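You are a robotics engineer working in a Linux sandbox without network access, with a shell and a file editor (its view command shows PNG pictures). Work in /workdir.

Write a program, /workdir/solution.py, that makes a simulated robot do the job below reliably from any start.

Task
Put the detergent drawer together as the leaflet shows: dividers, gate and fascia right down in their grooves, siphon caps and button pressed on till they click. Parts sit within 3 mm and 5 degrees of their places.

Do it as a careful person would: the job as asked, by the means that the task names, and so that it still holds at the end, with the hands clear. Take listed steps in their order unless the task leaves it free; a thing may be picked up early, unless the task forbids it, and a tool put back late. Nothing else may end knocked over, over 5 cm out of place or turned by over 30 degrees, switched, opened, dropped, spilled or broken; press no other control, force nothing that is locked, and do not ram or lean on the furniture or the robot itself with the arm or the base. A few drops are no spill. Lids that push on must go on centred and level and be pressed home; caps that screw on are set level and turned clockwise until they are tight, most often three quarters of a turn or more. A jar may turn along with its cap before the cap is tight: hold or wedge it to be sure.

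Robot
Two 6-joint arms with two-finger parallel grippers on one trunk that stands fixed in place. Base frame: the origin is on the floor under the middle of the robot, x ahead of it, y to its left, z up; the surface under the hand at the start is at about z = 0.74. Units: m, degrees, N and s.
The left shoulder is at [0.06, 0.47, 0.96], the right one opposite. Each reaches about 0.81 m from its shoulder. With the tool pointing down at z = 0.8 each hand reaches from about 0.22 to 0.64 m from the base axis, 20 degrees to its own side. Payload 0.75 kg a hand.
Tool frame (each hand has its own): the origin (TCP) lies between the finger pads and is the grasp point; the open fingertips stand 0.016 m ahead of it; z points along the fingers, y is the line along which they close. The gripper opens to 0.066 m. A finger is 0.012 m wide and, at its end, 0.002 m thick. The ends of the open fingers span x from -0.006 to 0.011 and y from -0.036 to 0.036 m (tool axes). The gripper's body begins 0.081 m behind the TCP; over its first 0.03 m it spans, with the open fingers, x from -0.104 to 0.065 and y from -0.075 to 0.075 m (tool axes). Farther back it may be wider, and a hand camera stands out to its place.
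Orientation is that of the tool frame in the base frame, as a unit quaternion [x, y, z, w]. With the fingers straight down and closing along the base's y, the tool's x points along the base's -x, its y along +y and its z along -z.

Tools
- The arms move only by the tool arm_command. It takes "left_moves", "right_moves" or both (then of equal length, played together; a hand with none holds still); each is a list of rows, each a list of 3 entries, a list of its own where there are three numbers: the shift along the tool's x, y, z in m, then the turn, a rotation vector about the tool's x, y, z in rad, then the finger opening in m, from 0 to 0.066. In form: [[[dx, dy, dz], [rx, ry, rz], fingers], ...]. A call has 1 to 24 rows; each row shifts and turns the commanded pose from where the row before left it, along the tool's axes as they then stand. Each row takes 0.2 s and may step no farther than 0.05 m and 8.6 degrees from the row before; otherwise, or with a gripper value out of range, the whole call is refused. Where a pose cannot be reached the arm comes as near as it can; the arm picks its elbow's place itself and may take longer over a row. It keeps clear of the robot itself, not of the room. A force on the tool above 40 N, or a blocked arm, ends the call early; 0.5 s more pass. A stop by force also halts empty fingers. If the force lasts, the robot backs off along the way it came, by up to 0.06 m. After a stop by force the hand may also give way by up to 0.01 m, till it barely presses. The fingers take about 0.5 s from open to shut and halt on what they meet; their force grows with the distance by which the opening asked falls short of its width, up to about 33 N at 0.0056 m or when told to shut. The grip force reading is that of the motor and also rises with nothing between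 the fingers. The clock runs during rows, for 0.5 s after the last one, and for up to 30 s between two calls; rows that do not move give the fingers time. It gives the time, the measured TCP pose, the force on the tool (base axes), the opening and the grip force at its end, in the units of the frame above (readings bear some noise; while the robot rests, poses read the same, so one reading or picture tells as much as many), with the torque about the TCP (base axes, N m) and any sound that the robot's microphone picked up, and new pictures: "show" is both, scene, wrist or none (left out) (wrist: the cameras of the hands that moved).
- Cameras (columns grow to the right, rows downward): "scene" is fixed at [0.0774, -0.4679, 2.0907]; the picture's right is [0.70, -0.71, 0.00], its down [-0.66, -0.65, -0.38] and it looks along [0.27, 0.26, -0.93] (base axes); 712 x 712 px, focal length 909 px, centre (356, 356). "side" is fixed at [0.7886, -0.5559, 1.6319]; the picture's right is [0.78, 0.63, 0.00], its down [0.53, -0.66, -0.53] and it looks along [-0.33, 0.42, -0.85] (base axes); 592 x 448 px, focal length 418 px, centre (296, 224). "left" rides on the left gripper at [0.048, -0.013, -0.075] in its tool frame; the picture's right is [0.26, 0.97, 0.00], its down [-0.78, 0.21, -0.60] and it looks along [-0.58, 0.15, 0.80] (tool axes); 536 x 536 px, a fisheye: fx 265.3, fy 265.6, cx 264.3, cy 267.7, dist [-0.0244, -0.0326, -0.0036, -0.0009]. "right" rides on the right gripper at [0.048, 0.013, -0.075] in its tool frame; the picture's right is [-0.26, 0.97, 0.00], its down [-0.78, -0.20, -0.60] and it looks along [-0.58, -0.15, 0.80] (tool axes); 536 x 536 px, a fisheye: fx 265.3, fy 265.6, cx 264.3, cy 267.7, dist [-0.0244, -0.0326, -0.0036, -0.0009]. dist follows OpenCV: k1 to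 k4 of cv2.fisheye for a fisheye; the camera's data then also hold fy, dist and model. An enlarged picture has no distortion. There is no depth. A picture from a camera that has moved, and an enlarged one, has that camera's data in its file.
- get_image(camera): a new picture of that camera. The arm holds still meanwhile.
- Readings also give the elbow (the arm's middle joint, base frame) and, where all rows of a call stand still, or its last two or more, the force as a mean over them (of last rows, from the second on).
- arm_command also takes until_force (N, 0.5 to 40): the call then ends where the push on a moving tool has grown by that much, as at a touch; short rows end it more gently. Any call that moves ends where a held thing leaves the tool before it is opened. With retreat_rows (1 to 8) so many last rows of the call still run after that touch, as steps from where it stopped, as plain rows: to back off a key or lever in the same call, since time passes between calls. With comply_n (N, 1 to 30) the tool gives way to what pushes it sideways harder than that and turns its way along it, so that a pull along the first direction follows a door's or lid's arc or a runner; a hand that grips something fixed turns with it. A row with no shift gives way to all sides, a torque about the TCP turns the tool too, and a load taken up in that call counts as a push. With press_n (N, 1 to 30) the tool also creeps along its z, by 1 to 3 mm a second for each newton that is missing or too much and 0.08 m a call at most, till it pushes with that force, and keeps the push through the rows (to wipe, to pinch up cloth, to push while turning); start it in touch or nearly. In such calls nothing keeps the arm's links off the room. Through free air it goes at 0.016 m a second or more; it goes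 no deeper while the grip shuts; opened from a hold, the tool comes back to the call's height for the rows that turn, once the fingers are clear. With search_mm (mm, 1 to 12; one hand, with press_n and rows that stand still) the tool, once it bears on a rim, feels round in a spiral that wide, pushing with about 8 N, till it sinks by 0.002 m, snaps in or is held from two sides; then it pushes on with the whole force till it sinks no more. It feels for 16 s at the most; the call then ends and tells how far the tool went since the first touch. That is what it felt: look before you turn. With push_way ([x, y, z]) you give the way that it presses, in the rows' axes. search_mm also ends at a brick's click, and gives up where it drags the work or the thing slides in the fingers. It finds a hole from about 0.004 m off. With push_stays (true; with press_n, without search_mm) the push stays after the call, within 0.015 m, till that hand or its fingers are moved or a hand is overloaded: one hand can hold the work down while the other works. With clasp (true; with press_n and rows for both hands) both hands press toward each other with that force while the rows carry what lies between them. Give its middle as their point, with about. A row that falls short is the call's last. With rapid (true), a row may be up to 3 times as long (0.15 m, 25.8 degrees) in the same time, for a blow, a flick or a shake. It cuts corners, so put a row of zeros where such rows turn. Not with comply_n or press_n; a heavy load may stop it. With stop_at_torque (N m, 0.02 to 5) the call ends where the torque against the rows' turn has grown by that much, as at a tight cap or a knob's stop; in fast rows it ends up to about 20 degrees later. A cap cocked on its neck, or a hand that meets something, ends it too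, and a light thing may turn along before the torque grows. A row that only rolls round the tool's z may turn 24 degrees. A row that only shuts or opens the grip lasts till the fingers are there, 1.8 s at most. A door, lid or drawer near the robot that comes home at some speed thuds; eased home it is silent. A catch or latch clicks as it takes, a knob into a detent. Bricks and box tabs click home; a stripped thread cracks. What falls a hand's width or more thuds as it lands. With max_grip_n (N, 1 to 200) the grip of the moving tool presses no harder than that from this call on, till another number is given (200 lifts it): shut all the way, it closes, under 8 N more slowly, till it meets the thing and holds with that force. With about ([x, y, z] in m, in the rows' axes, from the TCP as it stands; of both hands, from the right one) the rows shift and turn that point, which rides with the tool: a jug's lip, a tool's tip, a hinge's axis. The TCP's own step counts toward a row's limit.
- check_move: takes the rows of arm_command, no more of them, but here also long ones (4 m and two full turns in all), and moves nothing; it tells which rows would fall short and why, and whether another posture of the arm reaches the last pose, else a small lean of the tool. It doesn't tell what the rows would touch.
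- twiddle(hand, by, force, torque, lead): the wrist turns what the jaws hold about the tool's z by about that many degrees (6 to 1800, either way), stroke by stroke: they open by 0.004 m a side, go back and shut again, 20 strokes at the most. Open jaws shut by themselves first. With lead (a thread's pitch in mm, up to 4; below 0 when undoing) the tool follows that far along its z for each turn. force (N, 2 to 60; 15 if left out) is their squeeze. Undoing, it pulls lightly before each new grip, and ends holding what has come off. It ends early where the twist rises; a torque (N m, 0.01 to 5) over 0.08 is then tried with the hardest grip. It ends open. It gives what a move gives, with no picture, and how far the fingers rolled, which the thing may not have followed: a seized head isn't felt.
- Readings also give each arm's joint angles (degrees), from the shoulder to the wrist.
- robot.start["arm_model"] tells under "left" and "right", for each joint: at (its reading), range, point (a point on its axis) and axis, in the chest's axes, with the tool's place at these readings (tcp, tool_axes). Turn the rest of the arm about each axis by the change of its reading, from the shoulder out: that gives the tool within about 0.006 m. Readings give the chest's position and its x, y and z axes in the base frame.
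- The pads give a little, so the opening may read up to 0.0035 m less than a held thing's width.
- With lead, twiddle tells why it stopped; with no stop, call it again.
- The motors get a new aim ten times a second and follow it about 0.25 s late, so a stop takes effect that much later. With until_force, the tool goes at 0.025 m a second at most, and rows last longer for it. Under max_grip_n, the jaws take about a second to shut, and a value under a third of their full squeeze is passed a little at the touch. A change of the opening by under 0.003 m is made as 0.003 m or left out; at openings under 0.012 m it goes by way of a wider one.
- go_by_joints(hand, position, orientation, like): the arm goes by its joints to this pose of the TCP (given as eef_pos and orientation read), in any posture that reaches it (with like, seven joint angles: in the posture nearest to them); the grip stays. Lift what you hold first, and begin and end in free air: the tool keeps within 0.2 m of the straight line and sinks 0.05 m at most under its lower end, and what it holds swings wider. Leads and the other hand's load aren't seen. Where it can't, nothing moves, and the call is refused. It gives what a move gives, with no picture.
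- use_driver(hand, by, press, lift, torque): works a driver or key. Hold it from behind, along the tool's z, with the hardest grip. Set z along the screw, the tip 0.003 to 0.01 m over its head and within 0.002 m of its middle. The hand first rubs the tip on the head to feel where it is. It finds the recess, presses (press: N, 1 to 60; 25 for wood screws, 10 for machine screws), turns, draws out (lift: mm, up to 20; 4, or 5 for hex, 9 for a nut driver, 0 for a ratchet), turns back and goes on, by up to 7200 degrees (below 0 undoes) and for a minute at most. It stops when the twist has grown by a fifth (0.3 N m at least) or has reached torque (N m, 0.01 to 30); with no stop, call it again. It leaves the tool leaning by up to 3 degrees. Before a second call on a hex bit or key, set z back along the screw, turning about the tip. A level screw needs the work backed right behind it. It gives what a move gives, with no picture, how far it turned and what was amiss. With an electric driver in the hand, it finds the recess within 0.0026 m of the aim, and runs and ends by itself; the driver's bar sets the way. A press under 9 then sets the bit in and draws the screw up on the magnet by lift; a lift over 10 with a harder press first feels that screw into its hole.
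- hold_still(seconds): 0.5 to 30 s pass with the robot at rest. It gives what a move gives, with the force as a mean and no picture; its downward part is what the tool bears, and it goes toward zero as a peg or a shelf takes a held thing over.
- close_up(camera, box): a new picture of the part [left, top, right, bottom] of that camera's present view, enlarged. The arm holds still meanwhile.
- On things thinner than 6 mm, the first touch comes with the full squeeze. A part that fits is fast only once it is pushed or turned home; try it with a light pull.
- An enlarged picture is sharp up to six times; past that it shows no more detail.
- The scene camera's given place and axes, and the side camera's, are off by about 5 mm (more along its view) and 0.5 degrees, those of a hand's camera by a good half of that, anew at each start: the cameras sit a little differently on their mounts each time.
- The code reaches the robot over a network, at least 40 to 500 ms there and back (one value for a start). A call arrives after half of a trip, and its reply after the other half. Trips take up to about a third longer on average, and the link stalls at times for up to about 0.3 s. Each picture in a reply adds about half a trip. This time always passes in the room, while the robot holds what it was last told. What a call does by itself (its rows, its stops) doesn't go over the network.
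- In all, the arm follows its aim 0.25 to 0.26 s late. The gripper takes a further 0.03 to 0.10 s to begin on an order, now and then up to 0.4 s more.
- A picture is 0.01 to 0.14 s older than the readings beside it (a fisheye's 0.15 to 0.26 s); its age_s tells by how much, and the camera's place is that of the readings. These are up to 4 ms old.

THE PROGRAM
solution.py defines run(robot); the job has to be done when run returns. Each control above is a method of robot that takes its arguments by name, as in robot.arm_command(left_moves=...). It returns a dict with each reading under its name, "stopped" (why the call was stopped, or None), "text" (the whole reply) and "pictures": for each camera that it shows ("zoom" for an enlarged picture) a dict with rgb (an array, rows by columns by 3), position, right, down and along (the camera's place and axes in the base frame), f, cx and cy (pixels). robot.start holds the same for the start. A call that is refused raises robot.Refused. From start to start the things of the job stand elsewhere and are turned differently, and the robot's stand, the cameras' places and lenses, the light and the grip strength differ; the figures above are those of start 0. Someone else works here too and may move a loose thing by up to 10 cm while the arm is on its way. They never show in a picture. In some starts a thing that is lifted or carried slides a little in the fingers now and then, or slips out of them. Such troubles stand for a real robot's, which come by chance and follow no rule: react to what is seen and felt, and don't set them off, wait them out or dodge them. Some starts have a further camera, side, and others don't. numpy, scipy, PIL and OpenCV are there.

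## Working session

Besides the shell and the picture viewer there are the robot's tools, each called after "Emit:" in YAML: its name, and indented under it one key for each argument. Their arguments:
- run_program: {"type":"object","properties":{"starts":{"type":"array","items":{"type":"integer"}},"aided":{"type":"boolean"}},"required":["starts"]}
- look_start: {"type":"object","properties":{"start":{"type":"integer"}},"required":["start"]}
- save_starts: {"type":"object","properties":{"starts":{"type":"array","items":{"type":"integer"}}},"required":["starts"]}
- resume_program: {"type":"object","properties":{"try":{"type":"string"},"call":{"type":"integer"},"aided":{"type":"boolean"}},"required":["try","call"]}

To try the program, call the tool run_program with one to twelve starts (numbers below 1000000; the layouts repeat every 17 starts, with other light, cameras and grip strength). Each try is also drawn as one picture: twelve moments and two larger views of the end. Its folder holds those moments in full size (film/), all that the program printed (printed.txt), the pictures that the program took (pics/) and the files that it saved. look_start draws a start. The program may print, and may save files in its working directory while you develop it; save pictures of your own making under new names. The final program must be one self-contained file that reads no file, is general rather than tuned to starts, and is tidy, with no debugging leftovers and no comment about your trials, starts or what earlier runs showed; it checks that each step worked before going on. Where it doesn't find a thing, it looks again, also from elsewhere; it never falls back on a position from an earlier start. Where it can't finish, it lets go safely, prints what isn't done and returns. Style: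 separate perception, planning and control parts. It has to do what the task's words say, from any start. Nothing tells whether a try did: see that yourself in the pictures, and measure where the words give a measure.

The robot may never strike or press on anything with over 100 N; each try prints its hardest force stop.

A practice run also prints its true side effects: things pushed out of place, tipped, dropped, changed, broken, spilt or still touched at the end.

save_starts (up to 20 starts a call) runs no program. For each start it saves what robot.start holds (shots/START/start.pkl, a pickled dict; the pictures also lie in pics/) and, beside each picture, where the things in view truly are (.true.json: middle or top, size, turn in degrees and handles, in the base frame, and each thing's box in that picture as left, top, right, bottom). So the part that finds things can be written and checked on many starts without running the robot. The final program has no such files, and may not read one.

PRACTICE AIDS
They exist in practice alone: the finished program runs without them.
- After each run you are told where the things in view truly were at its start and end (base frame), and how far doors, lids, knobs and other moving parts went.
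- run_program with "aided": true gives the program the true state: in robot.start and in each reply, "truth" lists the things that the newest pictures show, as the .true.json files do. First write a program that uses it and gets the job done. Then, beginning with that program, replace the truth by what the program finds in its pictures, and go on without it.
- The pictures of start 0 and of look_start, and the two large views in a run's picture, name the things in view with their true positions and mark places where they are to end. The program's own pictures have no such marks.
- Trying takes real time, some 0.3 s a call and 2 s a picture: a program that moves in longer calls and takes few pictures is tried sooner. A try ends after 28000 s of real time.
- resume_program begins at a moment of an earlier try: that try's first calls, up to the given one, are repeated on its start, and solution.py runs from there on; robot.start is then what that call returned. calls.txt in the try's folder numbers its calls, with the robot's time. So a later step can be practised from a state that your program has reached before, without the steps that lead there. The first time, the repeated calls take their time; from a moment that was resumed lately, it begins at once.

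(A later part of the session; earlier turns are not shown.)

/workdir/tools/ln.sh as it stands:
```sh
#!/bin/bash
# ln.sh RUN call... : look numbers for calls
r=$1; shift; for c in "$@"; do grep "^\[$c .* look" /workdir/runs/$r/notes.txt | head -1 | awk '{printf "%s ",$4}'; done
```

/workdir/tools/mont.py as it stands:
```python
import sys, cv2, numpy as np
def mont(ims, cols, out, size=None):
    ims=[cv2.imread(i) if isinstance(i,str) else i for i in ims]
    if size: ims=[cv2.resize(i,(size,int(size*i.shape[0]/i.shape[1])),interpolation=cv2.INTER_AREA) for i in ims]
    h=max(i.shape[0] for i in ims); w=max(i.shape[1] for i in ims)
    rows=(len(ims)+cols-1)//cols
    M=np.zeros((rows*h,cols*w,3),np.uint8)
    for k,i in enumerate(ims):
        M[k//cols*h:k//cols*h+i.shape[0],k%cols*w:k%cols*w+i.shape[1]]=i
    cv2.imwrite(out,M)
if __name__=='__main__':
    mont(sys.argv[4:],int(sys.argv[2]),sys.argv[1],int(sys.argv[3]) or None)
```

```bash
cd /workdir && cat src/60_arm.py src/05_dev.py; cat tools/n.sh tools/rs.sh tools/mk.sh exp/e21.py; tools/n.sh 035_start16 320 430
```

```text
# ======================================================================================
# Control: one arm
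# ======================================================================================

class Arm:
    """Moves one tool to true poses, through its calibration and against its joints' friction."""

    def __init__(self, robot, side):
        self.robot, self.side = robot, side
        start, model = robot.start, robot.start["arm_model"][side]
        self.kinematics = Kinematics(model, np.array(start["chest position"]))
        reading = pose(start[side + "_eef_pos"], Rotation.from_matrix(np.transpose(model["tool_axes"])).as_matrix())
        self.q = self.kinematics.solve(reading)
        self.calibration = Calibration(self.kinematics, self.q)
        self.frame = Frame(reading)
        self.camera = HandCamera(robot, side, self.frame, reading)
        self.command, self.anchored, self.reply = reading, False, start
        self.opening = self.width = min(start[side + "_width"], WIDEST)
        self.holds, self.held_width, self.sounds, self.trim = None, 0.0, "", np.zeros(6)
        inward = rot(Z, -92 if side == "left" else 92)
        self.rest = pose(self.kinematics.shoulder + inward @ (0.25, 0, 0.11), inward @ DOWN)
        self.bound_for, self.snags = self.rest, []

    def tool(self):
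        return self.frame.T

    def force(self):
        return np.array(self.reply.get(self.side + "_mean force", self.reply[self.side + "_wrist_force"]))

    def take_reading(self, reading):
        self.q = self.kinematics.solve(reading)
        self.calibration.move_to(self.q)
        self.frame.T = self.calibration.true_pose(self.q)

    def reading_for(self, T):
        return self.kinematics.forward(self.calibration.joints_for(T))

    def _read(self, reply):
        self.reply, self.width = reply, reply[self.side + "_width"]
        self.sounds += " ".join(line for line in reply["text"].splitlines() if line.startswith("heard"))
        if "heard" in reply["text"]: note("SOUND", [l for l in reply["text"].splitlines() if "heard" in l])  #DEV
        R = Rotation.from_quat(reply[self.side + "_orientation"]).as_matrix()
        self.take_reading(pose(reply[self.side + "_eef_pos"], R))

    def _call(self, rows, **options):
        """Plays rows, and raises Trouble unless they ran to their end."""
        self._read(self.robot.arm_command(**{self.side + "_moves": rows}, **options))
        if self.reply["stopped"] or "out of reach" in self.reply["text"]:
            note("STOPPED", self.side, self.reply["stopped"], self.force(), [l for l in self.reply["text"].splitlines() if "reach" in l])  #DEV
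            self.command, self.anchored = self.kinematics.forward(self.q), False
            raise Trouble("the %s arm was stopped: %s" % (self.side, self.reply["stopped"] or "out of reach"))

    def has(self, width):
        """Whether the shut fingers hold something about that wide."""
        return max(0.0007, width - 0.0045) < self.width < width + 0.003

    def send(self, commands, **options):
        """Takes the commanded pose through these poses, one a row as far as their steps allow."""
        rows, ends = [], [self.command]
        for goal in commands:
            start = ends[-1]
            distance, angle = gap(start, goal)
            count = int(max(distance / 0.048, angle / 8.3)) + 1
            for k in range(count):
                end = between(start, goal, (k + 1) / count)
                step = np.round(difference(ends[-1], end), 4)
                rows.append([step[:3].tolist(), step[3:].tolist(), self.opening])
                ends.append(nudged(ends[-1], step))
        for first in range(0, len(rows), 24):
            self.command = ends[min(first + 24, len(rows))]
            self._call(rows[first:first + 24], **options)

    def grip(self, opening):
        self.opening = float(np.clip(opening, 0, WIDEST))
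        self.send([self.command] * 2)

    def softness(self, q):
        """For each joint: how far it sags from its command, and how far friction makes it trail."""
        T, points, _ = self.kinematics.links(q)
        lever = norm((0.6 * points[3] + 0.4 * T[:3, 3] - points[0])[:2])
        return (np.radians([0, 2.5 * lever - 0.2, 0.5, 0, 0.05, 0]),
                np.radians([0.12, 1.3 * lever + 0.08, 0.4, 0.15, 0.15, 0.05]))

    def anchor(self):
        """Gives the arm its present pose as an absolute command, from which rows can be counted."""
        T = self.kinematics.forward(self.q - self.softness(self.q)[0])
        self._read(self.robot.go_by_joints(hand=self.side, position=T[:3, 3].tolist(),
                                           orientation=Rotation.from_matrix(T[:3, :3]).as_quat().tolist(),
                                           like=self.reply[self.side + "_joint angles"]))
        self.command, self.anchored = T, True

    def follow(self, path, ease=True):
        """Goes through joint postures, one a row, and then eases the strain on the joints."""
        path = np.array(path)
        if self.kinematics.slack(path).min() < min(1.5, self.kinematics.slack(self.q) - 1):
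            raise Trouble("the %s arm cannot go that way" % self.side)
        ways = np.clip(np.diff(np.vstack([self.q, path]), axis=0) * len(path) / np.radians(0.06), -1, 1)
        strained = [(self.q, 0.7 * ways[0]), *zip(path, ways)]
        if ease:
            strained += [strained[-1]] * 2 + [(path[-1], 0)]
        commands = []
        for q, way in strained:
            sag, drag = self.softness(q)
            commands.append(self.kinematics.forward(q - sag + way * drag))
        self.send(commands)

    def line(self, goal, speed=0.06, ease=True):
        """Takes the tool along a straight line, at about this speed."""
        start = self.tool()
        distance, angle = gap(start, goal)
        count = int(max(distance, np.radians(angle) * 0.25) / (0.2 * speed)) + 1
        path = [self.calibration.joints_for(between(start, goal, (k + 1) / count)) for k in range(count)]
        self.follow(path, ease)

    def aim(self, goal, way, point, gain, back=0.012):
        """Backs off, comes onto the goal along a way, and trims the next try by the miss of a point of the tool."""
        target = turned(shifted(goal, self.trim[:3]), exp_rot(self.trim[3:]), apply(goal, point) + self.trim[:3])
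        distances = np.r_[back, np.linspace(back, 0, int(back / 0.003) + 1)]
        self.follow([self.calibration.joints_for(shifted(target, -d * way)) for d in distances], ease=False)
        miss = np.r_[apply(goal, point) - apply(self.tool(), point), log_rot(goal[:3, :3] @ self.tool()[:3, :3].T)]
        note("  aim", miss / MM_DEG, self.force())  #DEV
        self.trim = np.clip(self.trim + gain * miss, -6 * MM_DEG * (1, 1, 1, 0.3, 0.3, 0.3), 6 * MM_DEG * (1, 1, 1, 0.3, 0.3, 0.3))
        return miss[:3]

    def advance(self, shift, speed=0.01, **options):
        """Goes on by a shift, leaving the strain in the joints as it is."""
        shift = self.reading_for(shifted(self.tool(), shift))[:3, 3] - self.reading_for(self.tool())[:3, 3]
        count = int(norm(shift) / (0.2 * speed)) + 1
        self.send([shifted(self.command, shift * (k + 1) / count) for k in range(count)], **options)

    def press(self, force, seconds):
        """Pushes straight down with this force."""
        way = self.reading_for(shifted(self.tool(), -0.01 * Z))[:3, 3] - self.reading_for(self.tool())[:3, 3]
        self.anchored = False
        self.send([self.command] * int(seconds / 0.2), press_n=force,
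                  push_way=unit(way @ self.command[:3, :3]).tolist())
import pickle as _pickle, time as _time  #DEV
np.set_printoptions(precision=2, suppress=True, linewidth=200)  #DEV
_dev = dict(n=0, calls=0, f=None, on=False, t=0)  #DEV
def note(*words):  #DEV
    if _dev['on']:  #DEV
        _dev['f'] = _dev['f'] or open('notes.txt', 'w')  #DEV
        print('[%d %ds]' % (_dev['calls'], _dev['t']), *words, file=_dev['f'], flush=True)  #DEV
def show(views, outcome, arm, seen):  #DEV
    if not _dev['on']: return  #DEV
    _dev['n'] += 1  #DEV
    for view, tag in zip(views, ('', 'd', 'e')):  #DEV
        k = 1.5 if view.size[0] < 800 else 1  #DEV
        im = cv2.resize(np.clip(view.rgb[:, :, ::-1], 0, 255).astype(np.uint8), None, fx=k, fy=k, interpolation=cv2.INTER_CUBIC)  #DEV
        for g in outcome.groups:  #DEV
            for p, q in zip(view.project(apply(g.body.frame.world(), g.points)), g.support(1.2 * g.pitch)) if g.view is view else ():  #DEV
                cv2.circle(im, tuple(int(v) for v in ((p + 0.5) * k - 0.5) * 16), 18, (0, 200, 0) if q > 0.4 else (0, 0, 255), -1, cv2.LINE_AA, 4)  #DEV
        cv2.putText(im, '%d c%d' % (_dev['n'], _dev['calls']), (5, 25), 0, 0.9, (255, 0, 255), 2)  #DEV
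        cv2.imwrite('look%03d%s.jpg' % (_dev['n'], tag), im)  #DEV
    _pickle.dump(dict(call=_dev['calls'], things=[(t.name, t.pose(), t.held, t.seated) for t in seen], camera=view.frame.world(), tool=arm and arm.tool(), width=arm and arm.width, f=view.f, centre=view.centre), open('look%03d.pkl' % _dev['n'], 'wb'))  #DEV
    note('look', _dev['n'], arm and difference(arm.frame.expected, arm.frame.T) / MM_DEG, ' '.join('%s:%.2f' % (t.name[:5], t.score) for t in seen if outcome.amount(t) > 8))  #DEV
class Log:  #DEV
    def __init__(s, robot):  #DEV
        s.r = robot; s.start = robot.start; s.Refused = robot.Refused; s.f = open('log.pkl', 'wb'); _dev['on'] = True  #DEV
        s.dump('start', {}, robot.start)  #DEV
    def dump(s, name, kw, r):  #DEV
        d = dict(r); d['pictures'] = {k: {a: b for a, b in v.items() if a != 'rgb'} for k, v in r.get('pictures', {}).items()}  #DEV
        _pickle.dump((name, kw, d, _time.time()), s.f); s.f.flush(); _dev['t'] = r.get('time', _dev['t'])  #DEV
    def __getattr__(s, name):  #DEV
        def f(**kw):  #DEV
            r = getattr(s.r, name)(**kw); _dev['calls'] += 1; s.dump(name, kw, r)  #DEV
            return r  #DEV
        return f  #DEV
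def checkpoint(job, label='', **extra):  #DEV
    if not _dev['on']: return  #DEV
    class P(_pickle.Pickler):  #DEV
        def persistent_id(s, o):  #DEV
            if isinstance(o, Log): return ('robot', 0)  #DEV
            if isinstance(o, type) and globals().get(o.__name__) is o and o.__module__ == Log.__module__: return ('class', o.__name__)  #DEV
            if isinstance(o, Kind): return ('kind', [k for k, v in KINDS.items() if v is o][0])  #DEV
            if isinstance(o, list):  #DEV
                for k, v in KINDS.items():  #DEV
                    if v.solids is o: return ('solids', k)  #DEV
    with open('state%03d.pkl' % _dev['calls'], 'wb') as f: P(f, 2).dump((job, extra, _dev['calls'], _dev['n']))  #DEV
    note('checkpoint', label)  #DEV
def restore(robot, path):  #DEV
    class U(_pickle.Unpickler):  #DEV
        def persistent_load(s, p):  #DEV
            return robot if p[0] == 'robot' else globals()[p[1]] if p[0] == 'class' else KINDS[p[1]] if p[0] == 'kind' else KINDS[p[1]].solids  #DEV
    job, extra, _dev['calls'], _dev['n'] = U(open(path, 'rb')).load()  #DEV
    return job, extra  #DEV
#!/bin/bash
# n.sh RUN FROM TO : condensed notes
awk -v a=${2:-0} -v b=${3:-99999} '{c=substr($1,2)+0; if($1 ~ /^\[[0-9]/){k=(c>=a&&c<=b)} if(k)print}' /workdir/runs/$1/notes.txt | grep -v "${X:-  aim\|find\| look \|in hand\|checkpoint [^t]\|mount\|cap end\|survey}" | sed 's/np.float64//g; s/  */ /g; s/\([0-9]\.[0-9][0-9][0-9]\)[0-9]*/\1/g' | cut -c1-${W:-170}
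#!/bin/bash
# rs.sh RUN CALL : build a solution that resumes from a checkpoint
cat > /workdir/exp/r.py <<F
def run(robot):
    robot=Log(robot);J,ex=restore(robot,'/workdir/runs/$1/state$(printf %03d $2).pkl')
    for a,b in zip(J.steps,leaflet_steps()):
        for k,v in vars(b).items():
            if k not in vars(a) or k=='approaches': setattr(a,k,v)
    ${3:-pass}
    J.carry_on()
F
/workdir/tools/mk.sh exp/r.py
#!/bin/bash
# dev build: src + experiment
cd /workdir; for f in src/*.py $1; do cat $f; echo; echo; done > solution.py; python3 -c "import ast;ast.parse(open('solution.py').read())"
def run(robot):
    robot=Log(robot);J=Job(robot);J.run()
[322 617s] rel [-0.07 0.12 4.91 -0.07 0.15 4.92] 0.1
[324 619s] rel [-0.06 -0.08 -4.41 -0.06 0.08 -4.55] 0.1
[324 619s] down 0.000
[326 622s] rel [-0.56 -0.21 -5.12 -0.54 0.28 -6.92] 0.6
[329 626s] off seat cover 0.79 [-0.63 0.02 0.61] 0.924
[329 626s] next button -1.2 -1.8 best -1.2
[335 647s] take button right -1.23 lean 12.0 [-5.68 0. 30.38] 0.022 0.013
[343 659s] gripped [-0.37 -0.35 0.09] 0.021
[346 661s] TROUBLE the right arm cannot go that way
[346 661s] checkpoint trouble
[357 678s] next button -2.1 -2.8 best -0.6
[360 691s] rel [ 0.66 0.36 32.32 0.66 0.36 32.32] 0.9
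[363 695s] rel [ 0.03 -2.15 8.3 0.03 -2.15 8.3 ] 3.1
[367 700s] rel [ 0.42 -0.56 2.89 0.42 -0.56 2.89] 0.8
[370 702s] rel [-0.14 -0.94 -6.55 -0.14 -0.94 -6.55] 1.3
[370 702s] down 0.002
[373 705s] rel [ 0.82 0.04 -7.17 0.82 0.04 -7.17] 1.2
[376 709s] off seat button 0.12 [ 0.04 -0. -3.14] -3.129
[379 713s] off seat button 0.2 [0.01 0.49 2.93] 3.045
[383 722s] pressed 9 6.0 [ 3.36 1.05 -5.51] [ 0.02 -0.33 9.07]
[384 725s] pressed 16 6.0 [ 5.51 1.98 -5.37] [-1.64 -1.95 16.19]
[385 728s] pressed 23 6.0 [ 9.01 5.1 -5.66] [-2.65 -2.93 21.98]
[386 730s] pressed 30 6.0 [13.1 8.73 -5.53] [-6.48 -6.33 29.33]
[390 735s] off seat button 0.07 [-0.03 0.45 -0.54] -0.421
[393 739s] off seat button 0.11 [ 0.01 0.36 -1.99] -1.894
[397 747s] pressed 9 6.0 [ 2.61 2.1 -1.5 ] [-1.23 -1.37 10. ]
[398 750s] pressed 16 6.0 [ 4.81 3.96 -1.64] [-1.33 -1.36 15.78]
[399 752s] pressed 23 6.0 [ 7.88 6.37 -1.66] [-3.94 -3.8 22.01]
[400 755s] pressed 30 6.0 [12.48 10.47 -1.72] [-6.09 -5.75 29.42]
[404 760s] off seat button 0.03 [ 0.01 0.05 -0.5 ] -0.484
[407 763s] off seat button 0.02 [ 0.02 0.07 -1.04] -1.025
[411 772s] pressed 9 6.0 [ 1.75 1.78 -2.34] [-0.19 -0.3 9.93]
[412 774s] pressed 16 6.0 [ 4.31 3.73 -2.28] [-1.53 -1.42 15.94]
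[413 777s] pressed 23 6.0 [ 7.43 6.26 -2.68] [-2.94 -2.55 22.39]
[414 779s] pressed 30 6.0 [11.32 9.66 -2.57] [-6.22 -5.5 29.22]
[417 784s] TROUBLE the button is not right down
[417 784s] checkpoint trouble
```

```bash
cd /workdir && X=zzzz tools/n.sh 035_start16 335 380; tools/ln.sh 035_start16 346 360 363 367 370 373 376; cat tools/v.sh
```

```text
[335 647s] look 90 [-0.83 1.19 0.47 0.64 0.7 0.43] sipho:0.78
[335 647s] take button right -1.23 lean 12.0 [-5.68 0. 30.38] 0.022 0.013
[338 651s] look 91 [ 0.38 -0.06 -0.38 0.56 0.03 0.23] sipho:0.78 butto:0.39
[339 653s] aim [-1.06 0.01 -0.57 0.08 0.14 -0.23] [ 1.4 -0.5 2.8]
[340 653s] look 92 [ 0.21 -0.14 -0.07 0.24 -0.03 0.11] sipho:0.78 butto:0.47
[341 656s] aim [ 0.89 0.34 1.25 -0.22 -0.29 0.58] [-0.1 -0.3 2.3]
[342 658s] aim [-0.92 -0.13 -1.35 -0.02 0.09 -0.04] [1.2 0.1 2.8]
[343 659s] gripped [-0.37 -0.35 0.09] 0.021
[346 661s] in hand [-2.68 0.94 3.9 0.28 1.5 -1.17]
[346 661s] look 93 [-0.29 0.45 0.37 0.44 0.04 0.21] sipho:0.82 butto:0.29
[346 661s] TROUBLE the right arm cannot go that way
[346 661s] checkpoint trouble
[357 678s] find siphon board 0.77
[357 678s] find divider board 0.41
[357 678s] find divider board 0.71
[357 678s] find leaflet 0.7
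[357 678s] find fascia 0.63
[357 678s] survey [('drawer', (0.79)), ('cover', 0.0), ('gate', 0.0), ('cap', 0.0), ('cap', 0.0), ('long divider', 0.0), ('short divider', 0.0), ('short divider', 0.0), (
[357 678s] next button -2.1 -2.8 best -0.6
[358 691s] checkpoint hover
[360 691s] in hand [-1.2 -0.35 0.5 0.18 7.55 0.36]
[360 691s] slid in hand [-0.94 0.06 1.93]
[360 691s] look 94 [-1. 0.89 0.97 0.29 0.64 0.05] drawe:0.52 cover:0.50 long :0.12 divid:0.83 butto:0.26
[360 691s] rel [ 0.66 0.36 32.32 0.66 0.36 32.32] 0.9
[361 695s] aim [-0.09 1.15 0.53 0.17 -0.05 0.17] [-1. -1. 2.2]
[363 695s] look 95 [ 0.5 -0.37 0.2 0.02 -0.35 -0.13] drawe:0.54 cover:0.53 long :0.21 divid:0.85 butto:0.32
[363 695s] rel [ 0.03 -2.15 8.3 0.03 -2.15 8.3 ] 3.1
[364 698s] aim [-0.28 -0.73 -1.57 -0.22 -0.02 -0.22] [1.5 0.9 1.6]
[365 700s] aim [-0.03 0.75 0.04 0.01 0.11 -0.07] [ 0.1 -0.5 1.7]
[367 700s] look 96 [ 0.11 -0.1 0.13 0.04 -0.01 0.04] drawe:0.50 cover:0.50 long :0.21 divid:0.82 butto:0.41
[367 700s] rel [ 0.42 -0.56 2.89 0.42 -0.56 2.89] 0.8
[370 702s] in hand [0. 0. 0. 0. 0. 0.]
[370 702s] look 97 [ 0.03 -0.23 -0.74 -0.09 0.06 0.05] drawe:0.48 cover:0.55 long :0.19 divid:0.83 butto:0.29
[370 702s] rel [-0.14 -0.94 -6.55 -0.14 -0.94 -6.55] 1.3
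[370 702s] down 0.002
[373 705s] look 98 [-0.08 0.15 -0.15 -0.19 -0.1 -0.08] drawe:0.48 cover:0.50 long :0.22 divid:0.84 butto:0.24
[373 705s] rel [ 0.82 0.04 -7.17 0.82 0.04 -7.17] 1.2
[375 709s] checkpoint released
[376 709s] look 99 [ 0.17 -0.36 -0.34 -0.05 -0.05 -0.03] drawe:0.64 cover:0.68 gate:0.49 long :0.23 divid:0.84 butto:0.12 fasci:0.33
[376 709s] off seat button 0.12 [ 0.04 -0. -3.14] -3.129
[379 713s] look 100 [-0.13 0.49 0.15 -0.06 0. -0.03] drawe:0.63 cover:0.73 divid:0.85 butto:0.20 fasci:0.27
[379 713s] off seat button 0.2 [0.01 0.49 2.93] 3.045
[380 717s] aim [-0.27 2.07 -0.79 0.17 -0.17 0.17] [0.2 0.1 2.4]
93 94 95 96 97 98 99 #!/bin/bash
# v.sh RUN COLS SIZE n1 n2d ...
cd /workdir; r=$1; c=$2; s=$3; shift 3; rm -f view/a.png; f=""
for n in "$@"; do k=${n%d}; d=""; [ $k != $n ] && d=d; f="$f $(printf runs/$r/look%03d$d.jpg $k)"; done
python3 tools/mont.py view/a.png $c $s $f
```

```bash
cd /workdir && tools/v.sh 035_start16 3 520 92 93d 95d 96d 97d 98d 99 100
```

```text
(no output)
```

View /workdir/view/a.png

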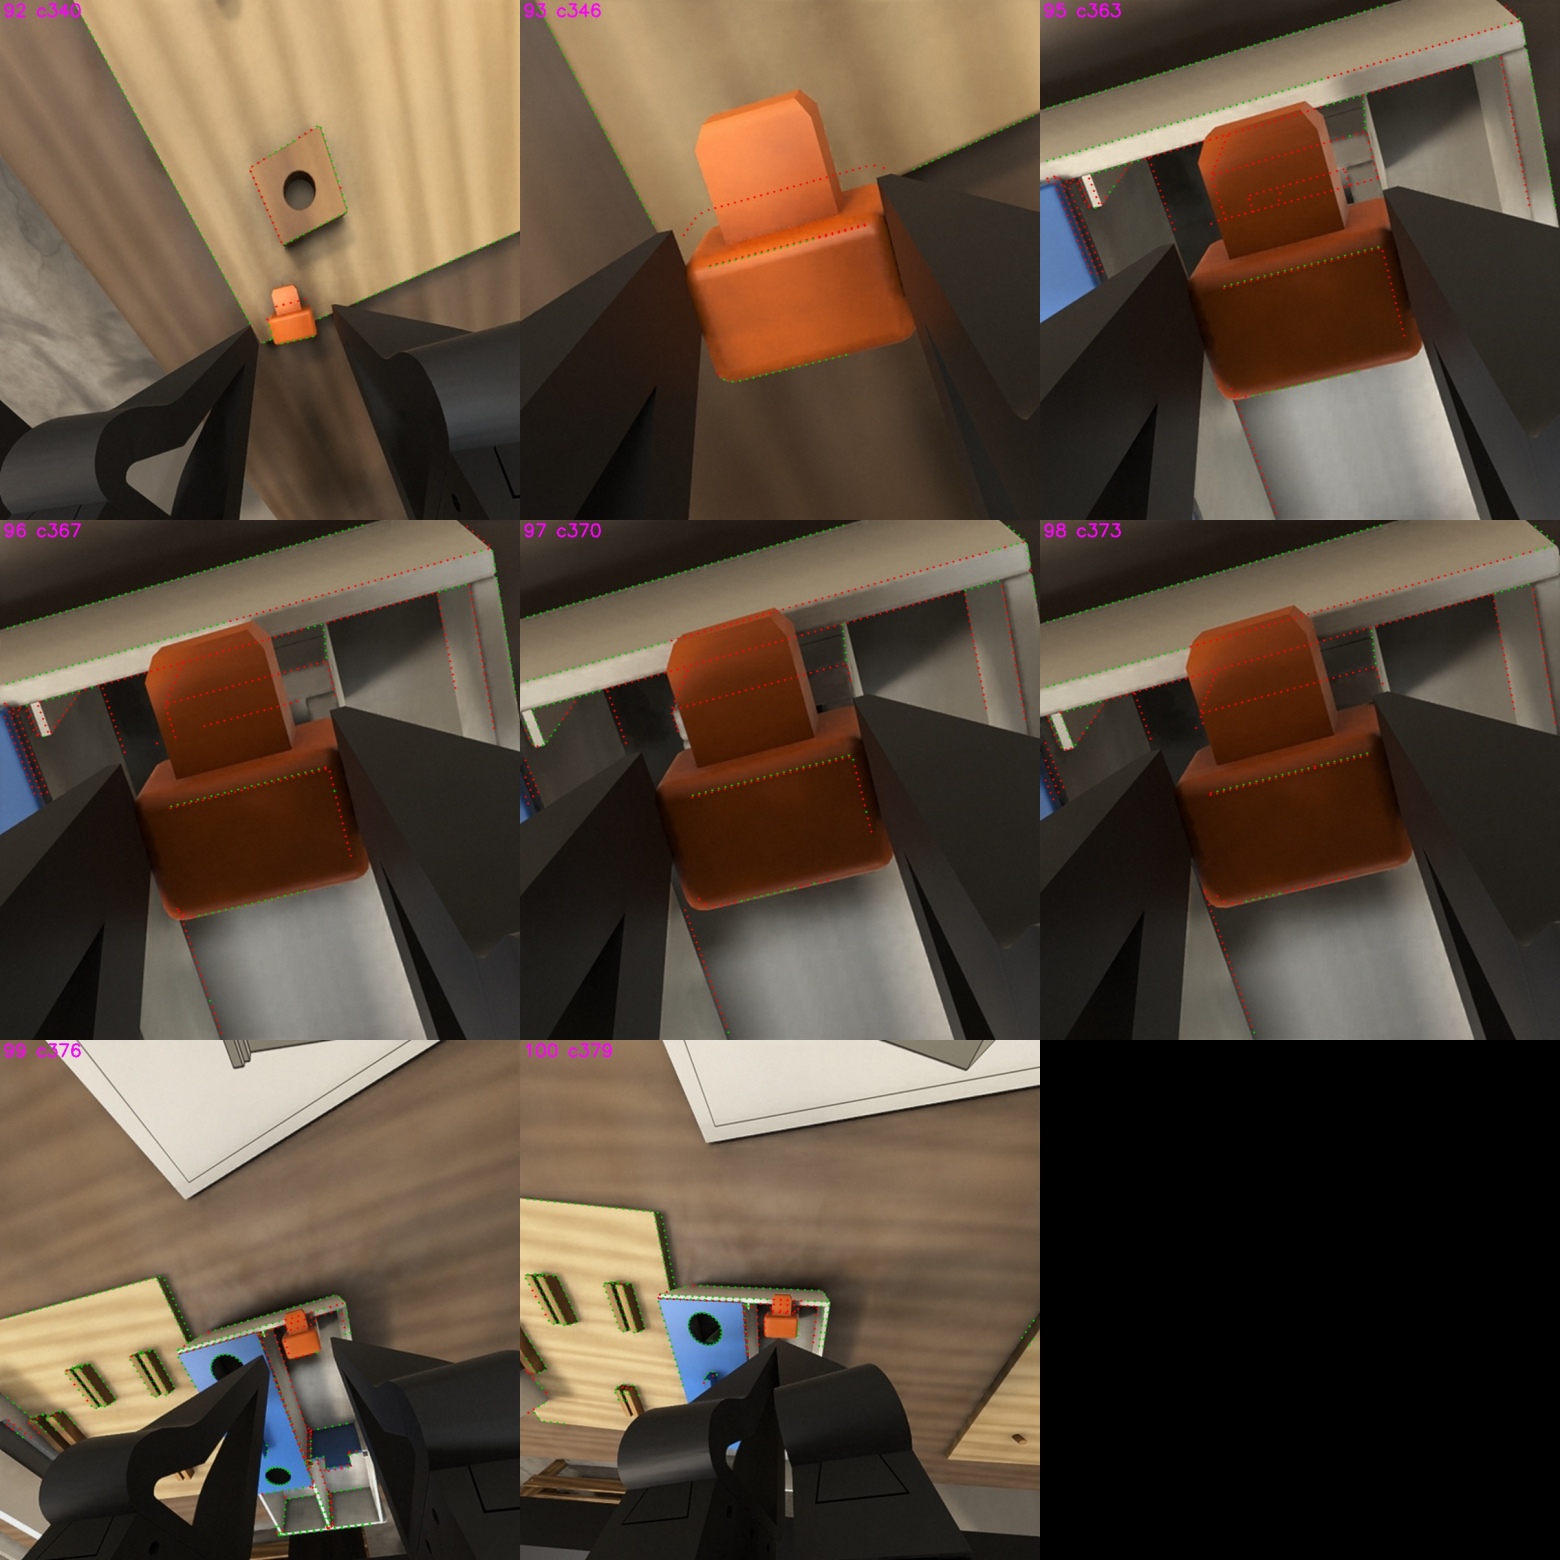

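```bash
cd /workdir && grep -n "butto" runs/035_start16/notes.txt | head -20 | cut -c1-200; cat src/45_survey.py
```

```text
11:[19 17s] find button 0.64
16:[19 17s] survey [('drawer', np.float64(0.76)), ('divider board', np.float64(0.65)), ('siphon board', np.float64(0.57)), ('leaflet', np.float64(0.7)), ('cover', np.float64(0.77)), ('gate', np.float6
211:[220 438s] look 59 [ 0.5  -0.29  0.81  0.07  0.32  0.14] sipho:0.78 cover:0.65 cap:0.61 butto:0.14
223:[237 465s] look 63 [ 0.75  0.57 -0.34 -0.03 -0.71 -0.26] sipho:0.76 cover:0.38 cap:0.65 butto:0.09
229:[247 485s] look 65 [-0.77 -0.73  0.68  0.01  0.02  0.03] sipho:0.73 cover:0.68 cap:0.74 butto:0.09
276:[301 574s] look 80 [-0.24  0.24  1.5  -0.15  0.09  0.08] sipho:0.79 cover:0.89 butto:0.16
307:[329 626s] next button -1.2 -1.8 best -1.2
309:[335 647s] take button right -1.23 lean 12.0 [-5.68  0.   30.38] 0.022 0.013000000000000001
310:[338 651s] look 91 [ 0.38 -0.06 -0.38  0.56  0.03  0.23] sipho:0.78 butto:0.39
312:[340 653s] look 92 [ 0.21 -0.14 -0.07  0.24 -0.03  0.11] sipho:0.78 butto:0.47
317:[346 661s] look 93 [-0.29  0.45  0.37  0.44  0.04  0.21] sipho:0.82 butto:0.29
325:[357 678s] survey [('drawer', np.float64(0.79)), ('cover', 0.0), ('gate', 0.0), ('cap', 0.0), ('cap', 0.0), ('long divider', 0.0), ('short divider', 0.0), ('short divider', 0.0), ('siphon board', 
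326:[357 678s] next button -2.1 -2.8 best -0.6
330:[360 691s] look 94 [-1.    0.89  0.97  0.29  0.64  0.05] drawe:0.52 cover:0.50 long :0.12 divid:0.83 butto:0.26
333:[363 695s] look 95 [ 0.5  -0.37  0.2   0.02 -0.35 -0.13] drawe:0.54 cover:0.53 long :0.21 divid:0.85 butto:0.32
337:[367 700s] look 96 [ 0.11 -0.1   0.13  0.04 -0.01  0.04] drawe:0.50 cover:0.50 long :0.21 divid:0.82 butto:0.41
340:[370 702s] look 97 [ 0.03 -0.23 -0.74 -0.09  0.06  0.05] drawe:0.48 cover:0.55 long :0.19 divid:0.83 butto:0.29
343:[373 705s] look 98 [-0.08  0.15 -0.15 -0.19 -0.1  -0.08] drawe:0.48 cover:0.50 long :0.22 divid:0.84 butto:0.24
346:[376 709s] look 99 [ 0.17 -0.36 -0.34 -0.05 -0.05 -0.03] drawe:0.64 cover:0.68 gate:0.49 long :0.23 divid:0.84 butto:0.12 fasci:0.33
347:[376 709s] off seat button 0.12 [ 0.04 -0.   -3.14] -3.1297975787604737
# ======================================================================================
# Perception: finding the things on the table
# ======================================================================================

class Thing(Body):
    """One of the things of the job, and where it is believed to be."""

    def __init__(self, name, T):
        self.name, self.kind = name, KINDS[name]
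        super().__init__(self.kind.solids, Frame(T))
        self.seated, self.grip, self.may_seat, self.certainty, self.score = False, None, True, 0.0, 0.0

    @property
    def held(self):
        return self.grip is not None

    def between_pads(self, T):
        """A pose in the tool's frame, made square and centred as the shut pads make it."""
        T = turned(T, exp_rot(np.cross(T[:3, :3] @ self.grip[:3, 1], Y)), PADS)
        return shifted(T, -Y * apply(T @ self.grip, PADS)[1])

    def pose(self):
        return self.frame.world()

    def middle(self):
        return apply(self.pose(), self.kind.centre)

    def corners(self):
        return apply(self.pose(), self.kind.corners)

    def attach(self, parent, T):
        self.frame.parent, self.frame.T = parent, T.copy()

    def loosen(self, shift, tilt, lift, turn):
        """Lets fits move it about its middle: mm sideways, degrees of tilt, mm up, degrees round z."""
        self.loosen_about(pose(self.middle()), (shift, shift, lift, tilt, tilt, turn))

    def loosen_about(self, pivot, spread):
        """Lets fits move it, by so many mm and degrees, along and about the axes of a pose."""
        self.frame.expect(np.ones(6))
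        R, arm = pivot[:3, :3].T @ self.pose()[:3, :3], apply(inverse(self.pose()), pivot[:3, 3])
        at_pivot = np.block([[R, R @ np.cross(np.eye(3), arm).T], [np.zeros((3, 3)), R]])
        self.frame.information = at_pivot.T @ np.diag((np.array(spread) * MM_DEG) ** -2.0) @ at_pivot

    def lies(self):
        return self.frame.parent is None and abs(self.pose()[2, 2]) < 0.8

    def square_up(self):
        """A round thing that lies is rolled, in the mind only, till its y is level."""
        if self.kind.turns > 4 and self.lies():
            self.frame.T = self.frame.T @ pose(rotation=rot(Z, heading(self.pose()[2, :2])))


def ground(boards, points):
    """Height of the table, or of a board on it, under each point."""
    height = np.full(len(points), TABLE)
    for board in boards:
        local = apply(inverse(board.pose()), points)
        height[(np.abs(local[:, :2]) < board.solids[0].corners.max(0)[:2]).all(1)] = TABLE + BOARD
    return height


def come_to_rest(kind, T, boards, bias=0.0):
    """T set down on the table and the boards; it tips if its middle, moved by a bias, is over a board's edge."""
    points, middle = apply(T, kind.skin), apply(T, kind.centre) + bias
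    floor = ground(boards, points)
    if floor.min() < floor.max():
        sunk = np.c_[points[:, :2] - middle[:2], floor - points[:, 2]]
        planes = ConvexHull(sunk, qhull_options="QJ").equations
        planes = planes[planes[:, 2] > 0.8]
        if len(planes):
            normal = planes[np.argmin(-planes[:, 3] / planes[:, 2]), :3]
            T = turned(T, exp_rot(np.cross(Z, normal)), middle)
            points = apply(T, kind.skin)
    return shifted(T, Z * (ground(boards, points) - points[:, 2]).max())


class Chart:
    """A view laid flat on the table, with a map of where it shows each tone."""

    LOW, HIGH, CELL = np.array([0.1, -0.75]), np.array([0.95, 0.65]), 0.001
    WOOD = np.float32([1, 0.83, 0.64])

    def __init__(self, view):
        self.eye = view.frame.world()[:3, 3]
        x, y = np.meshgrid(*(np.arange(a, b, self.CELL) for a, b in zip(self.LOW, self.HIGH)), copy=False)
        pixels, self.seen = np.empty(x.shape + (2,), np.float32), np.empty(x.shape, bool)
        for row in range(len(x)):
            points = np.c_[x[row], y[row], np.full_like(x[row], TABLE + BOARD)]
            pixels[row] = view.project(points)
            self.seen[row] = view.contains(pixels[row]) & (apply(inverse(view.frame.world()), points)[:, 2] > 0.02)
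        r, g, b = np.moveaxis(self._balanced(view.sample(pixels) + 6, self.seen & (x > 0.3)), -1, 0)
        warm = self.seen & (b < 0.8 * r) & (g < 0.95 * r) & (b > 0.4 * r)
        wood = self.WOOD[2]
        blue, green = ramp(b / r, 1.2, 1.45), ramp(g / np.maximum(r, b), 1.06, 1.2)
        pale = ramp(b / r / wood, 1.1, 1.25) * (1 - blue) * (1 - green)
        table = self._table(warm & (pale < 0.5), x, y)
        light = np.log(g / np.median(g[table]))
        self.light = light
        maps = {"blue": blue, "green": green, "orange": ramp(r / g, 1.35, 1.65) * ramp(r / b * wood, 1.7, 2.1),
                "white": pale * ramp(light, -0.6, 0.1), "grey": pale * (1 - ramp(light, 0.5, 0.8)),
                "yellow": ramp(g / b * wood, 1.4, 1.7) * ramp(g / r, 0.7, 0.75)}
        for tone, values in maps.items():
            values *= table if tone in ("white", "grey") else self.seen
        self.maps = maps

    def _balanced(self, colours, region):
        """Takes out the camera's colour cast, by the table's colour."""
        shares = colours[region][::20] / colours[region][::20, :1]
        shares = shares[(shares[:, 1] < 1) & (shares[:, 2] < 0.93 * shares[:, 1])]
        return colours * (np.clip(self.WOOD / np.median(shares, 0), 0.78, 1.25) if len(shares) else 1)

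    def _table(self, wooden, x, y):
        """The cells of the table top; notes the line x = edge[0] + edge[1] * y of its near edge."""
        wooden = cv2.morphologyEx(wooden.astype(np.uint8), cv2.MORPH_OPEN, np.ones((15, 15), np.uint8))
        outlines = cv2.findContours(wooden, cv2.RETR_EXTERNAL, cv2.CHAIN_APPROX_SIMPLE)[0]
        self.edge = np.array([self.LOW[0], 0.0])
        if not outlines:
            return self.seen
        outline = max(outlines, key=cv2.contourArea)
        table = cv2.drawContours(np.zeros(wooden.shape, np.uint8), [outline], 0, 1, -1)
        rows = np.flatnonzero(table.any(1))[::10]
        line = stats.siegelslopes(x[rows, table[rows].argmax(1)], y[rows, 0])
        if abs(line.slope) < 0.1:
            self.edge = np.array([line.intercept, line.slope])
        cv2.fillConvexPoly(table, cv2.convexHull(outline), 1)
        return (table > 0) & self.seen & (x > self.edge[0] + self.edge[1] * y + 0.004)

    def cells(self, points):
        """Where points show on the chart, as column and row."""
        share = (TABLE + BOARD - self.eye[2]) / np.minimum(points[:, 2:] - self.eye[2], -0.02)
        return (self.eye[:2] + share * (points[:, :2] - self.eye[:2]) - self.LOW) / self.CELL

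    def point(self, cell, height):
        flat = np.r_[self.LOW + np.asarray(cell) * self.CELL, TABLE + BOARD]
        return self.eye + (flat - self.eye) * (height - self.eye[2]) / (flat[2] - self.eye[2])

    def strike_out(self, body, margin=4, tones=None):
        corners = apply(body.frame.world(), np.concatenate([solid.corners for solid in body.solids]))
        hull = cv2.convexHull(np.round(self.cells(corners)).astype(np.int32))
        for values in map(self.maps.get, tones or self.maps):
            cv2.fillConvexPoly(values, hull, 0.0)
            cv2.polylines(values, [hull], True, 0.0, 2 * margin)

    def blobs(self, tone, least, count=4):
        """The cells of the largest patches of a tone."""
        mask = cv2.morphologyEx((self.maps[tone] > 0.5).astype(np.uint8), cv2.MORPH_CLOSE, np.ones((5, 5), np.uint8))
        _, labels, sizes, _ = cv2.connectedComponentsWithStats(mask)
        order = 1 + np.argsort(-sizes[1:, cv2.CC_STAT_AREA])[:count]
        return [np.argwhere(labels == k)[:, ::-1] for k in order if sizes[k, cv2.CC_STAT_AREA] >= least]

    def cloth(self):
        """A body that surely holds the yellow cloth, if there is one."""
        for cells in self.blobs("yellow", 8000, 1):
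            outline = cv2.approxPolyDP(cv2.convexHull(cells.astype(np.int32)), 4, True)[:, 0]
            rim = [self.point(cell, TABLE + 0.015) for cell in outline]
            middle = np.mean(rim, 0)
            corners = [p + Z * h for p in rim for h in (-0.015, 0.02)] + [(p + middle) / 2 + Z * 0.07 for p in rim]
            return Body([Solid(np.array(corners) / MM, "other")], Frame(np.eye(4)))

    def board_guesses(self, kind, count):
        """Flat poses at which the board's outline runs along a step up in brightness."""
        step = 3
        light = cv2.resize(self.light, None, fx=1 / step, fy=1 / step, interpolation=cv2.INTER_AREA)
        side = int(norm(light.shape))
        a, b = np.round(kind.corners.max(0)[:2] / self.CELL / step).astype(int)
        found = []
        for yaw in np.arange(0, 180, 1.5):
            warp = cv2.getRotationMatrix2D((light.shape[1] / 2, light.shape[0] / 2), yaw, 1)
            warp[:, 2] += (side - np.array(light.shape[::-1])) / 2
            upright = cv2.warpAffine(light, warp, (side, side))
            quality = 0
            for axis, half, length in ((1, a, (1, 2 * b)), (0, b, (2 * a, 1))):
                rise = np.roll(upright, -1, axis) - np.roll(upright, 1, axis)
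                for sense in (1, -1):
                    quality = quality + np.roll(cv2.blur(np.clip(sense * rise / 0.25, -0.3, 1), length), sense * half, axis)
            for _ in range(2):
                _, best, _, at = cv2.minMaxLoc(quality)
                cv2.circle(quality, at, int(a), 0.0, -1)
                cell = cv2.invertAffineTransform(warp) @ np.r_[at, 1] * step + (step - 1) / 2
                found.append((best / 4, flat_pose(*self.point(cell, TABLE + BOARD)[:2], TABLE, yaw)))
        return self._distinct(kind, sorted(found, key=lambda guess: -guess[0]), count)

    def leaflet_guesses(self):
        """Poses that put the leaflet's foot on a side of the largest white patch."""
        found = []
        for cells in self.blobs("white", 20000, 1):
            hull = cv2.approxPolyDP(cv2.convexHull(cells.astype(np.int32)), 6, True)[:, 0]
            hull = np.array([self.point(cell, TABLE) for cell in hull])
            for a, b in zip(hull, np.roll(hull, -1, 0)):
                inward = unit(np.cross(Z, b - a))
                inward *= np.sign(inward @ (hull.mean(0) - a))
                if norm(b - a) > 0.15 and inward[0] > 0.5:
                    for foot in (a + 0.21 * unit(b - a), b - 0.21 * unit(b - a)):
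                        found.append(pose(foot + 0.096 * inward, np.c_[np.cross(inward, Z), inward, Z]))
        return found

    def guesses(self, kind, boards, count):
        """Resting poses whose outline best matches the map of the thing's tone."""
        step = 1 if kind.radius < 0.05 else 2
        values = cv2.resize(self.maps[kind.tone], None, fx=1 / step, fy=1 / step, interpolation=cv2.INTER_AREA)
        half = int(1.25 * kind.radius / self.CELL / step) + 6
        values = cv2.copyMakeBorder(values, 2 * half, 2 * half, 2 * half, 2 * half, cv2.BORDER_CONSTANT)
        found = []
        for cells in self.blobs(kind.tone, 1500 * kind.radius):
            low, high = cells.min(0) // step, cells.max(0) // step + 1
            window = values[low[1] + half:high[1] + 3 * half, low[0] + half:high[0] + 3 * half]
            spot = self.point(cells.mean(0), TABLE + BOARD)
            floor = ground(boards, spot[None])[0]
            for rest in kind.rests:
                span = 360 / (kind.turns if rest[2, 2] > 0.5 else 1)
                for yaw in np.arange(0, span, min(0.25 / kind.radius, 10)):
                    T = kind.resting(rot(Z, yaw) @ rest, *spot[:2], floor)
                    middle = apply(T, kind.centre)
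                    template = self._template(kind, T, self.cells(middle[None])[0], step, half)
                    _, best, _, at = cv2.minMaxLoc(cv2.matchTemplate(window, template, cv2.TM_CCORR))
                    there = self.point((low + at) * step + (step - 1) / 2, middle[2])
                    found.append((best, shifted(T, there - middle)))
        return self._distinct(kind, sorted(found, key=lambda guess: -guess[0]), count)

    def _template(self, kind, T, centre, step, half):
        """Rewards the tone within the thing's outline, most on its top, and none of it around."""
        whole, top = np.zeros((2, 2 * half + 1, 2 * half + 1), np.uint8)
        summit = apply(T, kind.corners)[:, 2].max()
        for solid in kind.solids:
            corners = apply(T, solid.corners)
            for mask, points in ((whole, corners), (top, corners[corners[:, 2] > summit - 0.013])):
                if len(points):
                    cells = (self.cells(points) - centre) / step + half
                    cv2.fillConvexPoly(mask, cv2.convexHull(np.round(cells * 8).astype(np.int32)), 1, shift=3)
        around = cv2.dilate(whole, np.ones((7, 7), np.uint8)) - whole
        return sum(weight * mask / max(mask.sum(), 1)
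                   for weight, mask in ((0.5, whole), (0.5, top), (-1.0, around))).astype(np.float32)

    @staticmethod
    def _distinct(kind, ranked, count):
        kept = []
        for quality, T in ranked:
            if len(kept) == count or quality < max(0.12, 0.6 * ranked[0][0]):
                break
            if all(gap(T, other)[1] > 25 or gap(T, other)[0] > 0.6 * kind.radius for other in kept):
                kept.append(T)
        return kept


def best_fit(views, thing, guesses, others, reach=0.006, riders=()):
    """Tries the thing at each guess and leaves it at the best; tells that one's score."""
    best, bodies = (-np.inf, 0.0, thing.frame.T), [thing, *riders]
    for T in guesses:
        thing.frame.T = T
        if thing.name in FURNITURE:
            thing.loosen(15, 0.05, 0.05, 5)
        else:
            thing.loosen(8, 3, 1, 8)
        outcome = fit(views, bodies, [thing.frame], others, reach)
        merit = sum(map(outcome.merit, bodies))
        if merit > best[0] + 0.5:
            best = (merit, outcome.score(thing), thing.frame.T)
    thing.frame.T = best[2]
    return best[1]


def rivals(thing, boards):
    """Poses of a loose part that look much like its present one: level or tipped, end for end, rolled over."""
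    T, middle = thing.pose(), thing.middle()
    poses = [T] if thing.certainty > 0.01 else [T, turned(T, rot(Z, 180), middle)]
    if thing.name == "button":
        poses += [turned(P, rot(P[:3, 2], 90), middle) for P in poses]
    found = []
    for P, bias in itertools.product(poses, 0.3 * thing.kind.radius * np.array([0 * X, X, -X, Y, -Y])):
        P = come_to_rest(thing.kind, turned(P, level(P), middle), boards, bias)
        found += [P] * all(gap(P @ twin, other)[1] > 8 for other in found for twin in thing.kind.twins)
    return found


def evenness(view, T, height):
    """The darkest of a cap's end face as a share of its brightest; None if the view hides it."""
    scale = view.f / norm(apply(T, Z * height * MM) - view.frame.world()[:3, 3])
    shifts = np.array(box(*[np.linspace(-1.5, 1.5, 13)] * 2, (0,)))[:, None, :2] * MM * scale
    face = np.array(lathe([(radius, height) for radius in (1.5, 3, 4, 4.6, 5.2, 5.8)])) * MM
    pixels = view.project(apply(T, face)) + shifts
    colours = view.sample(pixels)
    green = (tone_match(np.full(len(colours), TONE["green"]), colours[:, -24:]).mean(1) > 0.75) & view.contains(pixels).all(1)
    dark, bright = np.percentile(colours[..., 1] + 1, (8, 92), axis=1)
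    return (dark / bright)[green].max() if green.sum() > 20 else None


def tell_ends(view, cap, outcome):
    """Weighs which end of a lying cap is the open one, if the view shows the face of either."""
    T, eye = cap.pose(), view.frame.world()[:3, 3]
    for height, outward in ((0, -1), (40, 1)):
        sight = eye - apply(T, Z * height * MM)
        facing = outward * unit(sight) @ T[:3, 2]
        weight = ramp(facing, 0.3, 0.5) * ramp(facing * view.f / norm(sight) * MM, 0, 2) ** 2
        outlined = outcome.score(cap, lambda edges: edges.outline * (np.abs(edges.points[:, 2] - height * MM) < 0.002)
                                 * (norm(edges.points[:, :2], axis=1) > 0.006))
        ratio = evenness(view, T, height) if weight > 0.5 * cap.certainty and outlined > 0.3 else None
        if ratio is not None:
            cap.certainty += outward * (2 * ramp(ratio, 0.58, 0.82) - 1) * weight
            note("cap end", height, round(ratio, 2), round(facing, 2), round(outlined, 2), round(weight, 2), round(cap.certainty, 2))  #DEV
    if cap.certainty < 0:
        cap.frame.T, cap.certainty = turned(T, rot(T[:3, 1], 180), cap.middle()), -cap.certainty
        cap.square_up()


def find(name, view, chart, known):
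    """The thing of that name which the view shows beside the known ones, or None."""
    kind, boards = KINDS[name], [t for t in known if t.kind.tone == "wood"]
    if name == "leaflet":
        guesses = chart.leaflet_guesses()
    elif kind.tone == "wood":
        guesses = chart.board_guesses(kind, 3)
    elif name == "drawer":
        guesses = [shifted(T, Z * (TABLE - T[2, 3])) for T in chart.guesses(kind, boards, 4)]
    else:
        guesses = [come_to_rest(kind, T, boards) for T in chart.guesses(kind, boards, 4)]
    if name in ("short divider", "gate"):
        guesses += [board.pose() @ flat_pose(x * MM, y * MM, BOARD, 90) for board in boards
                    if board.name == "divider board" for x, y in RAILS]
    guesses = [T for T in guesses if all(norm(apply(T, kind.centre) - t.middle()) > 0.3 * kind.radius
                                         for t in known if t.kind.tone != "wood" or kind.tone == "wood")]
    if not guesses:
        return None
    thing = Thing(name, guesses[0])
    best_fit([view], thing, guesses, known, 0.012 if name in FURNITURE else 0.005)
    T, middle = thing.pose(), thing.middle()
    turns = (0, 90, 180, 270) if kind.tone == "wood" else (0,) if name == "leaflet" else (0, 180)
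    twins = [turned(T, rot(Z, turn), middle) for turn in turns]
    if name not in FURNITURE:
        twins = [T] + rivals(thing, boards)
    thing.score = best_fit([view], thing, twins, known, 0.012 if kind.tone == "wood" else 0.004)
    note("find", name, round(thing.score, 2))  #DEV
    return thing if thing.score > (0.1 if name == "leaflet" else 0.27) else None


def find_all(names, view, chart, known):
    """Adds what it finds to the known things; of rivals for a place the clearer one gets it."""
    for _, group in itertools.groupby(names, lambda name: KINDS[name].tone):
        wanted = list(group)
        while wanted:
            found = [find(name, view, chart, known) for name in dict.fromkeys(wanted)]
            wanted = [name for name in wanted if any(thing and thing.name == name for thing in found)]
            fresh = []
            for thing in sorted(filter(None, found), key=lambda thing: -thing.score):
                if all(norm(thing.middle() - t.middle()) > thing.kind.radius + t.kind.radius for t in fresh):
                    fresh.append(thing)
                    wanted.remove(thing.name)
                    if thing.kind.tone != "wood":
                        chart.strike_out(thing, 15 if thing.name == "leaflet" else 4)
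            known += fresh


def level(T):
    """The smallest turn that makes one of T's axes upright."""
    axis = T[:3, np.argmax(np.abs(T[2, :3]))]
    across = np.cross(axis * np.sign(axis[2]), Z)
    return exp_rot(unit(across) * np.arcsin(min(norm(across), 1.0)))
```

```bash
cd /workdir && cat > exp/q1.py <<'E'
import pickle,glob,numpy as np
np.set_printoptions(precision=3,suppress=True)
for n in (59,63,65,80,90,91,92,93):
    d=pickle.load(open('runs/035_start16/look%03d.pkl'%n,'rb'))
    for t in d['things']:
        if t[0]=='button': print(n,d['call'],t[1][:3,3],t[1][2,:3])
E
python3 exp/q1.py; sed -n 1,20p runs/035_start16/notes.txt | cut -c1-120; ls runs/035_start16 | grep state; tools/v.sh 035_start16 3 520 59 80 90 91
```

```text
59 220 [ 0.333 -0.556  0.749] [-0.052 -0.003  0.999]
63 237 [ 0.334 -0.555  0.749] [-0.043  0.011  0.999]
65 247 [ 0.335 -0.555  0.749] [-0.042  0.007  0.999]
80 301 [ 0.336 -0.554  0.749] [-0.056 -0.01   0.998]
90 335 [ 0.334 -0.554  0.749] [-0.056 -0.011  0.998]
91 338 [ 0.335 -0.554  0.749] [-0.056 -0.011  0.998]
92 340 [ 0.335 -0.554  0.748] [-0.057 -0.01   0.998]
93 346 [ 0.336 -0.556  0.782] [-0.031 -0.     1.   ]
[5 3s] mount left 0.97 [-0.71  4.96  1.04 -0.2  -0.02 -0.07]
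[11 12s] mount right 0.97 [ 0.84  1.   -2.97  0.04 -0.14  0.21]
[19 17s] find drawer 0.76
[19 17s] find siphon board 0.57
[19 17s] find divider board 0.65
[19 17s] find leaflet 0.7
[19 17s] find cover 0.77
[19 17s] find gate 0.57
[19 17s] find cap 0.66
[19 17s] find cap 0.67
[19 17s] find button 0.64
[19 17s] find fascia 0.65
[19 17s] find long divider 0.74
[19 17s] find short divider 0.63
[19 17s] find short divider 0.54
[19 17s] survey [('drawer', np.float64(0.76)), ('divider board', np.float64(0.65)), ('siphon board', np.float64(0.57)), 
[19 17s] checkpoint surveyed
[19 17s] next long divider -1.0 -1.0 best -1.0
[23 38s] look 1 [ 0.14 -4.24 -0.13  0.56  1.95  3.2 ] sipho:0.78 cover:0.73 cap:0.68 long :0.84
[23 38s] take long divider right -1.01 lean 0.0 [16.8  0.  42. ] 0.003 0.013000000000000001
state019.pkl
state036.pkl
state049.pkl
state050.pkl
state088.pkl
state099.pkl
state100.pkl
state119.pkl
state130.pkl
state131.pkl
state149.pkl
state161.pkl
state162.pkl
state184.pkl
state203.pkl
state216.pkl
state264.pkl
state285.pkl
state297.pkl
state316.pkl
state328.pkl
state329.pkl
state346.pkl
state358.pkl
state375.pkl
state417.pkl
state485.pkl
state554.pkl
state623.pkl
```

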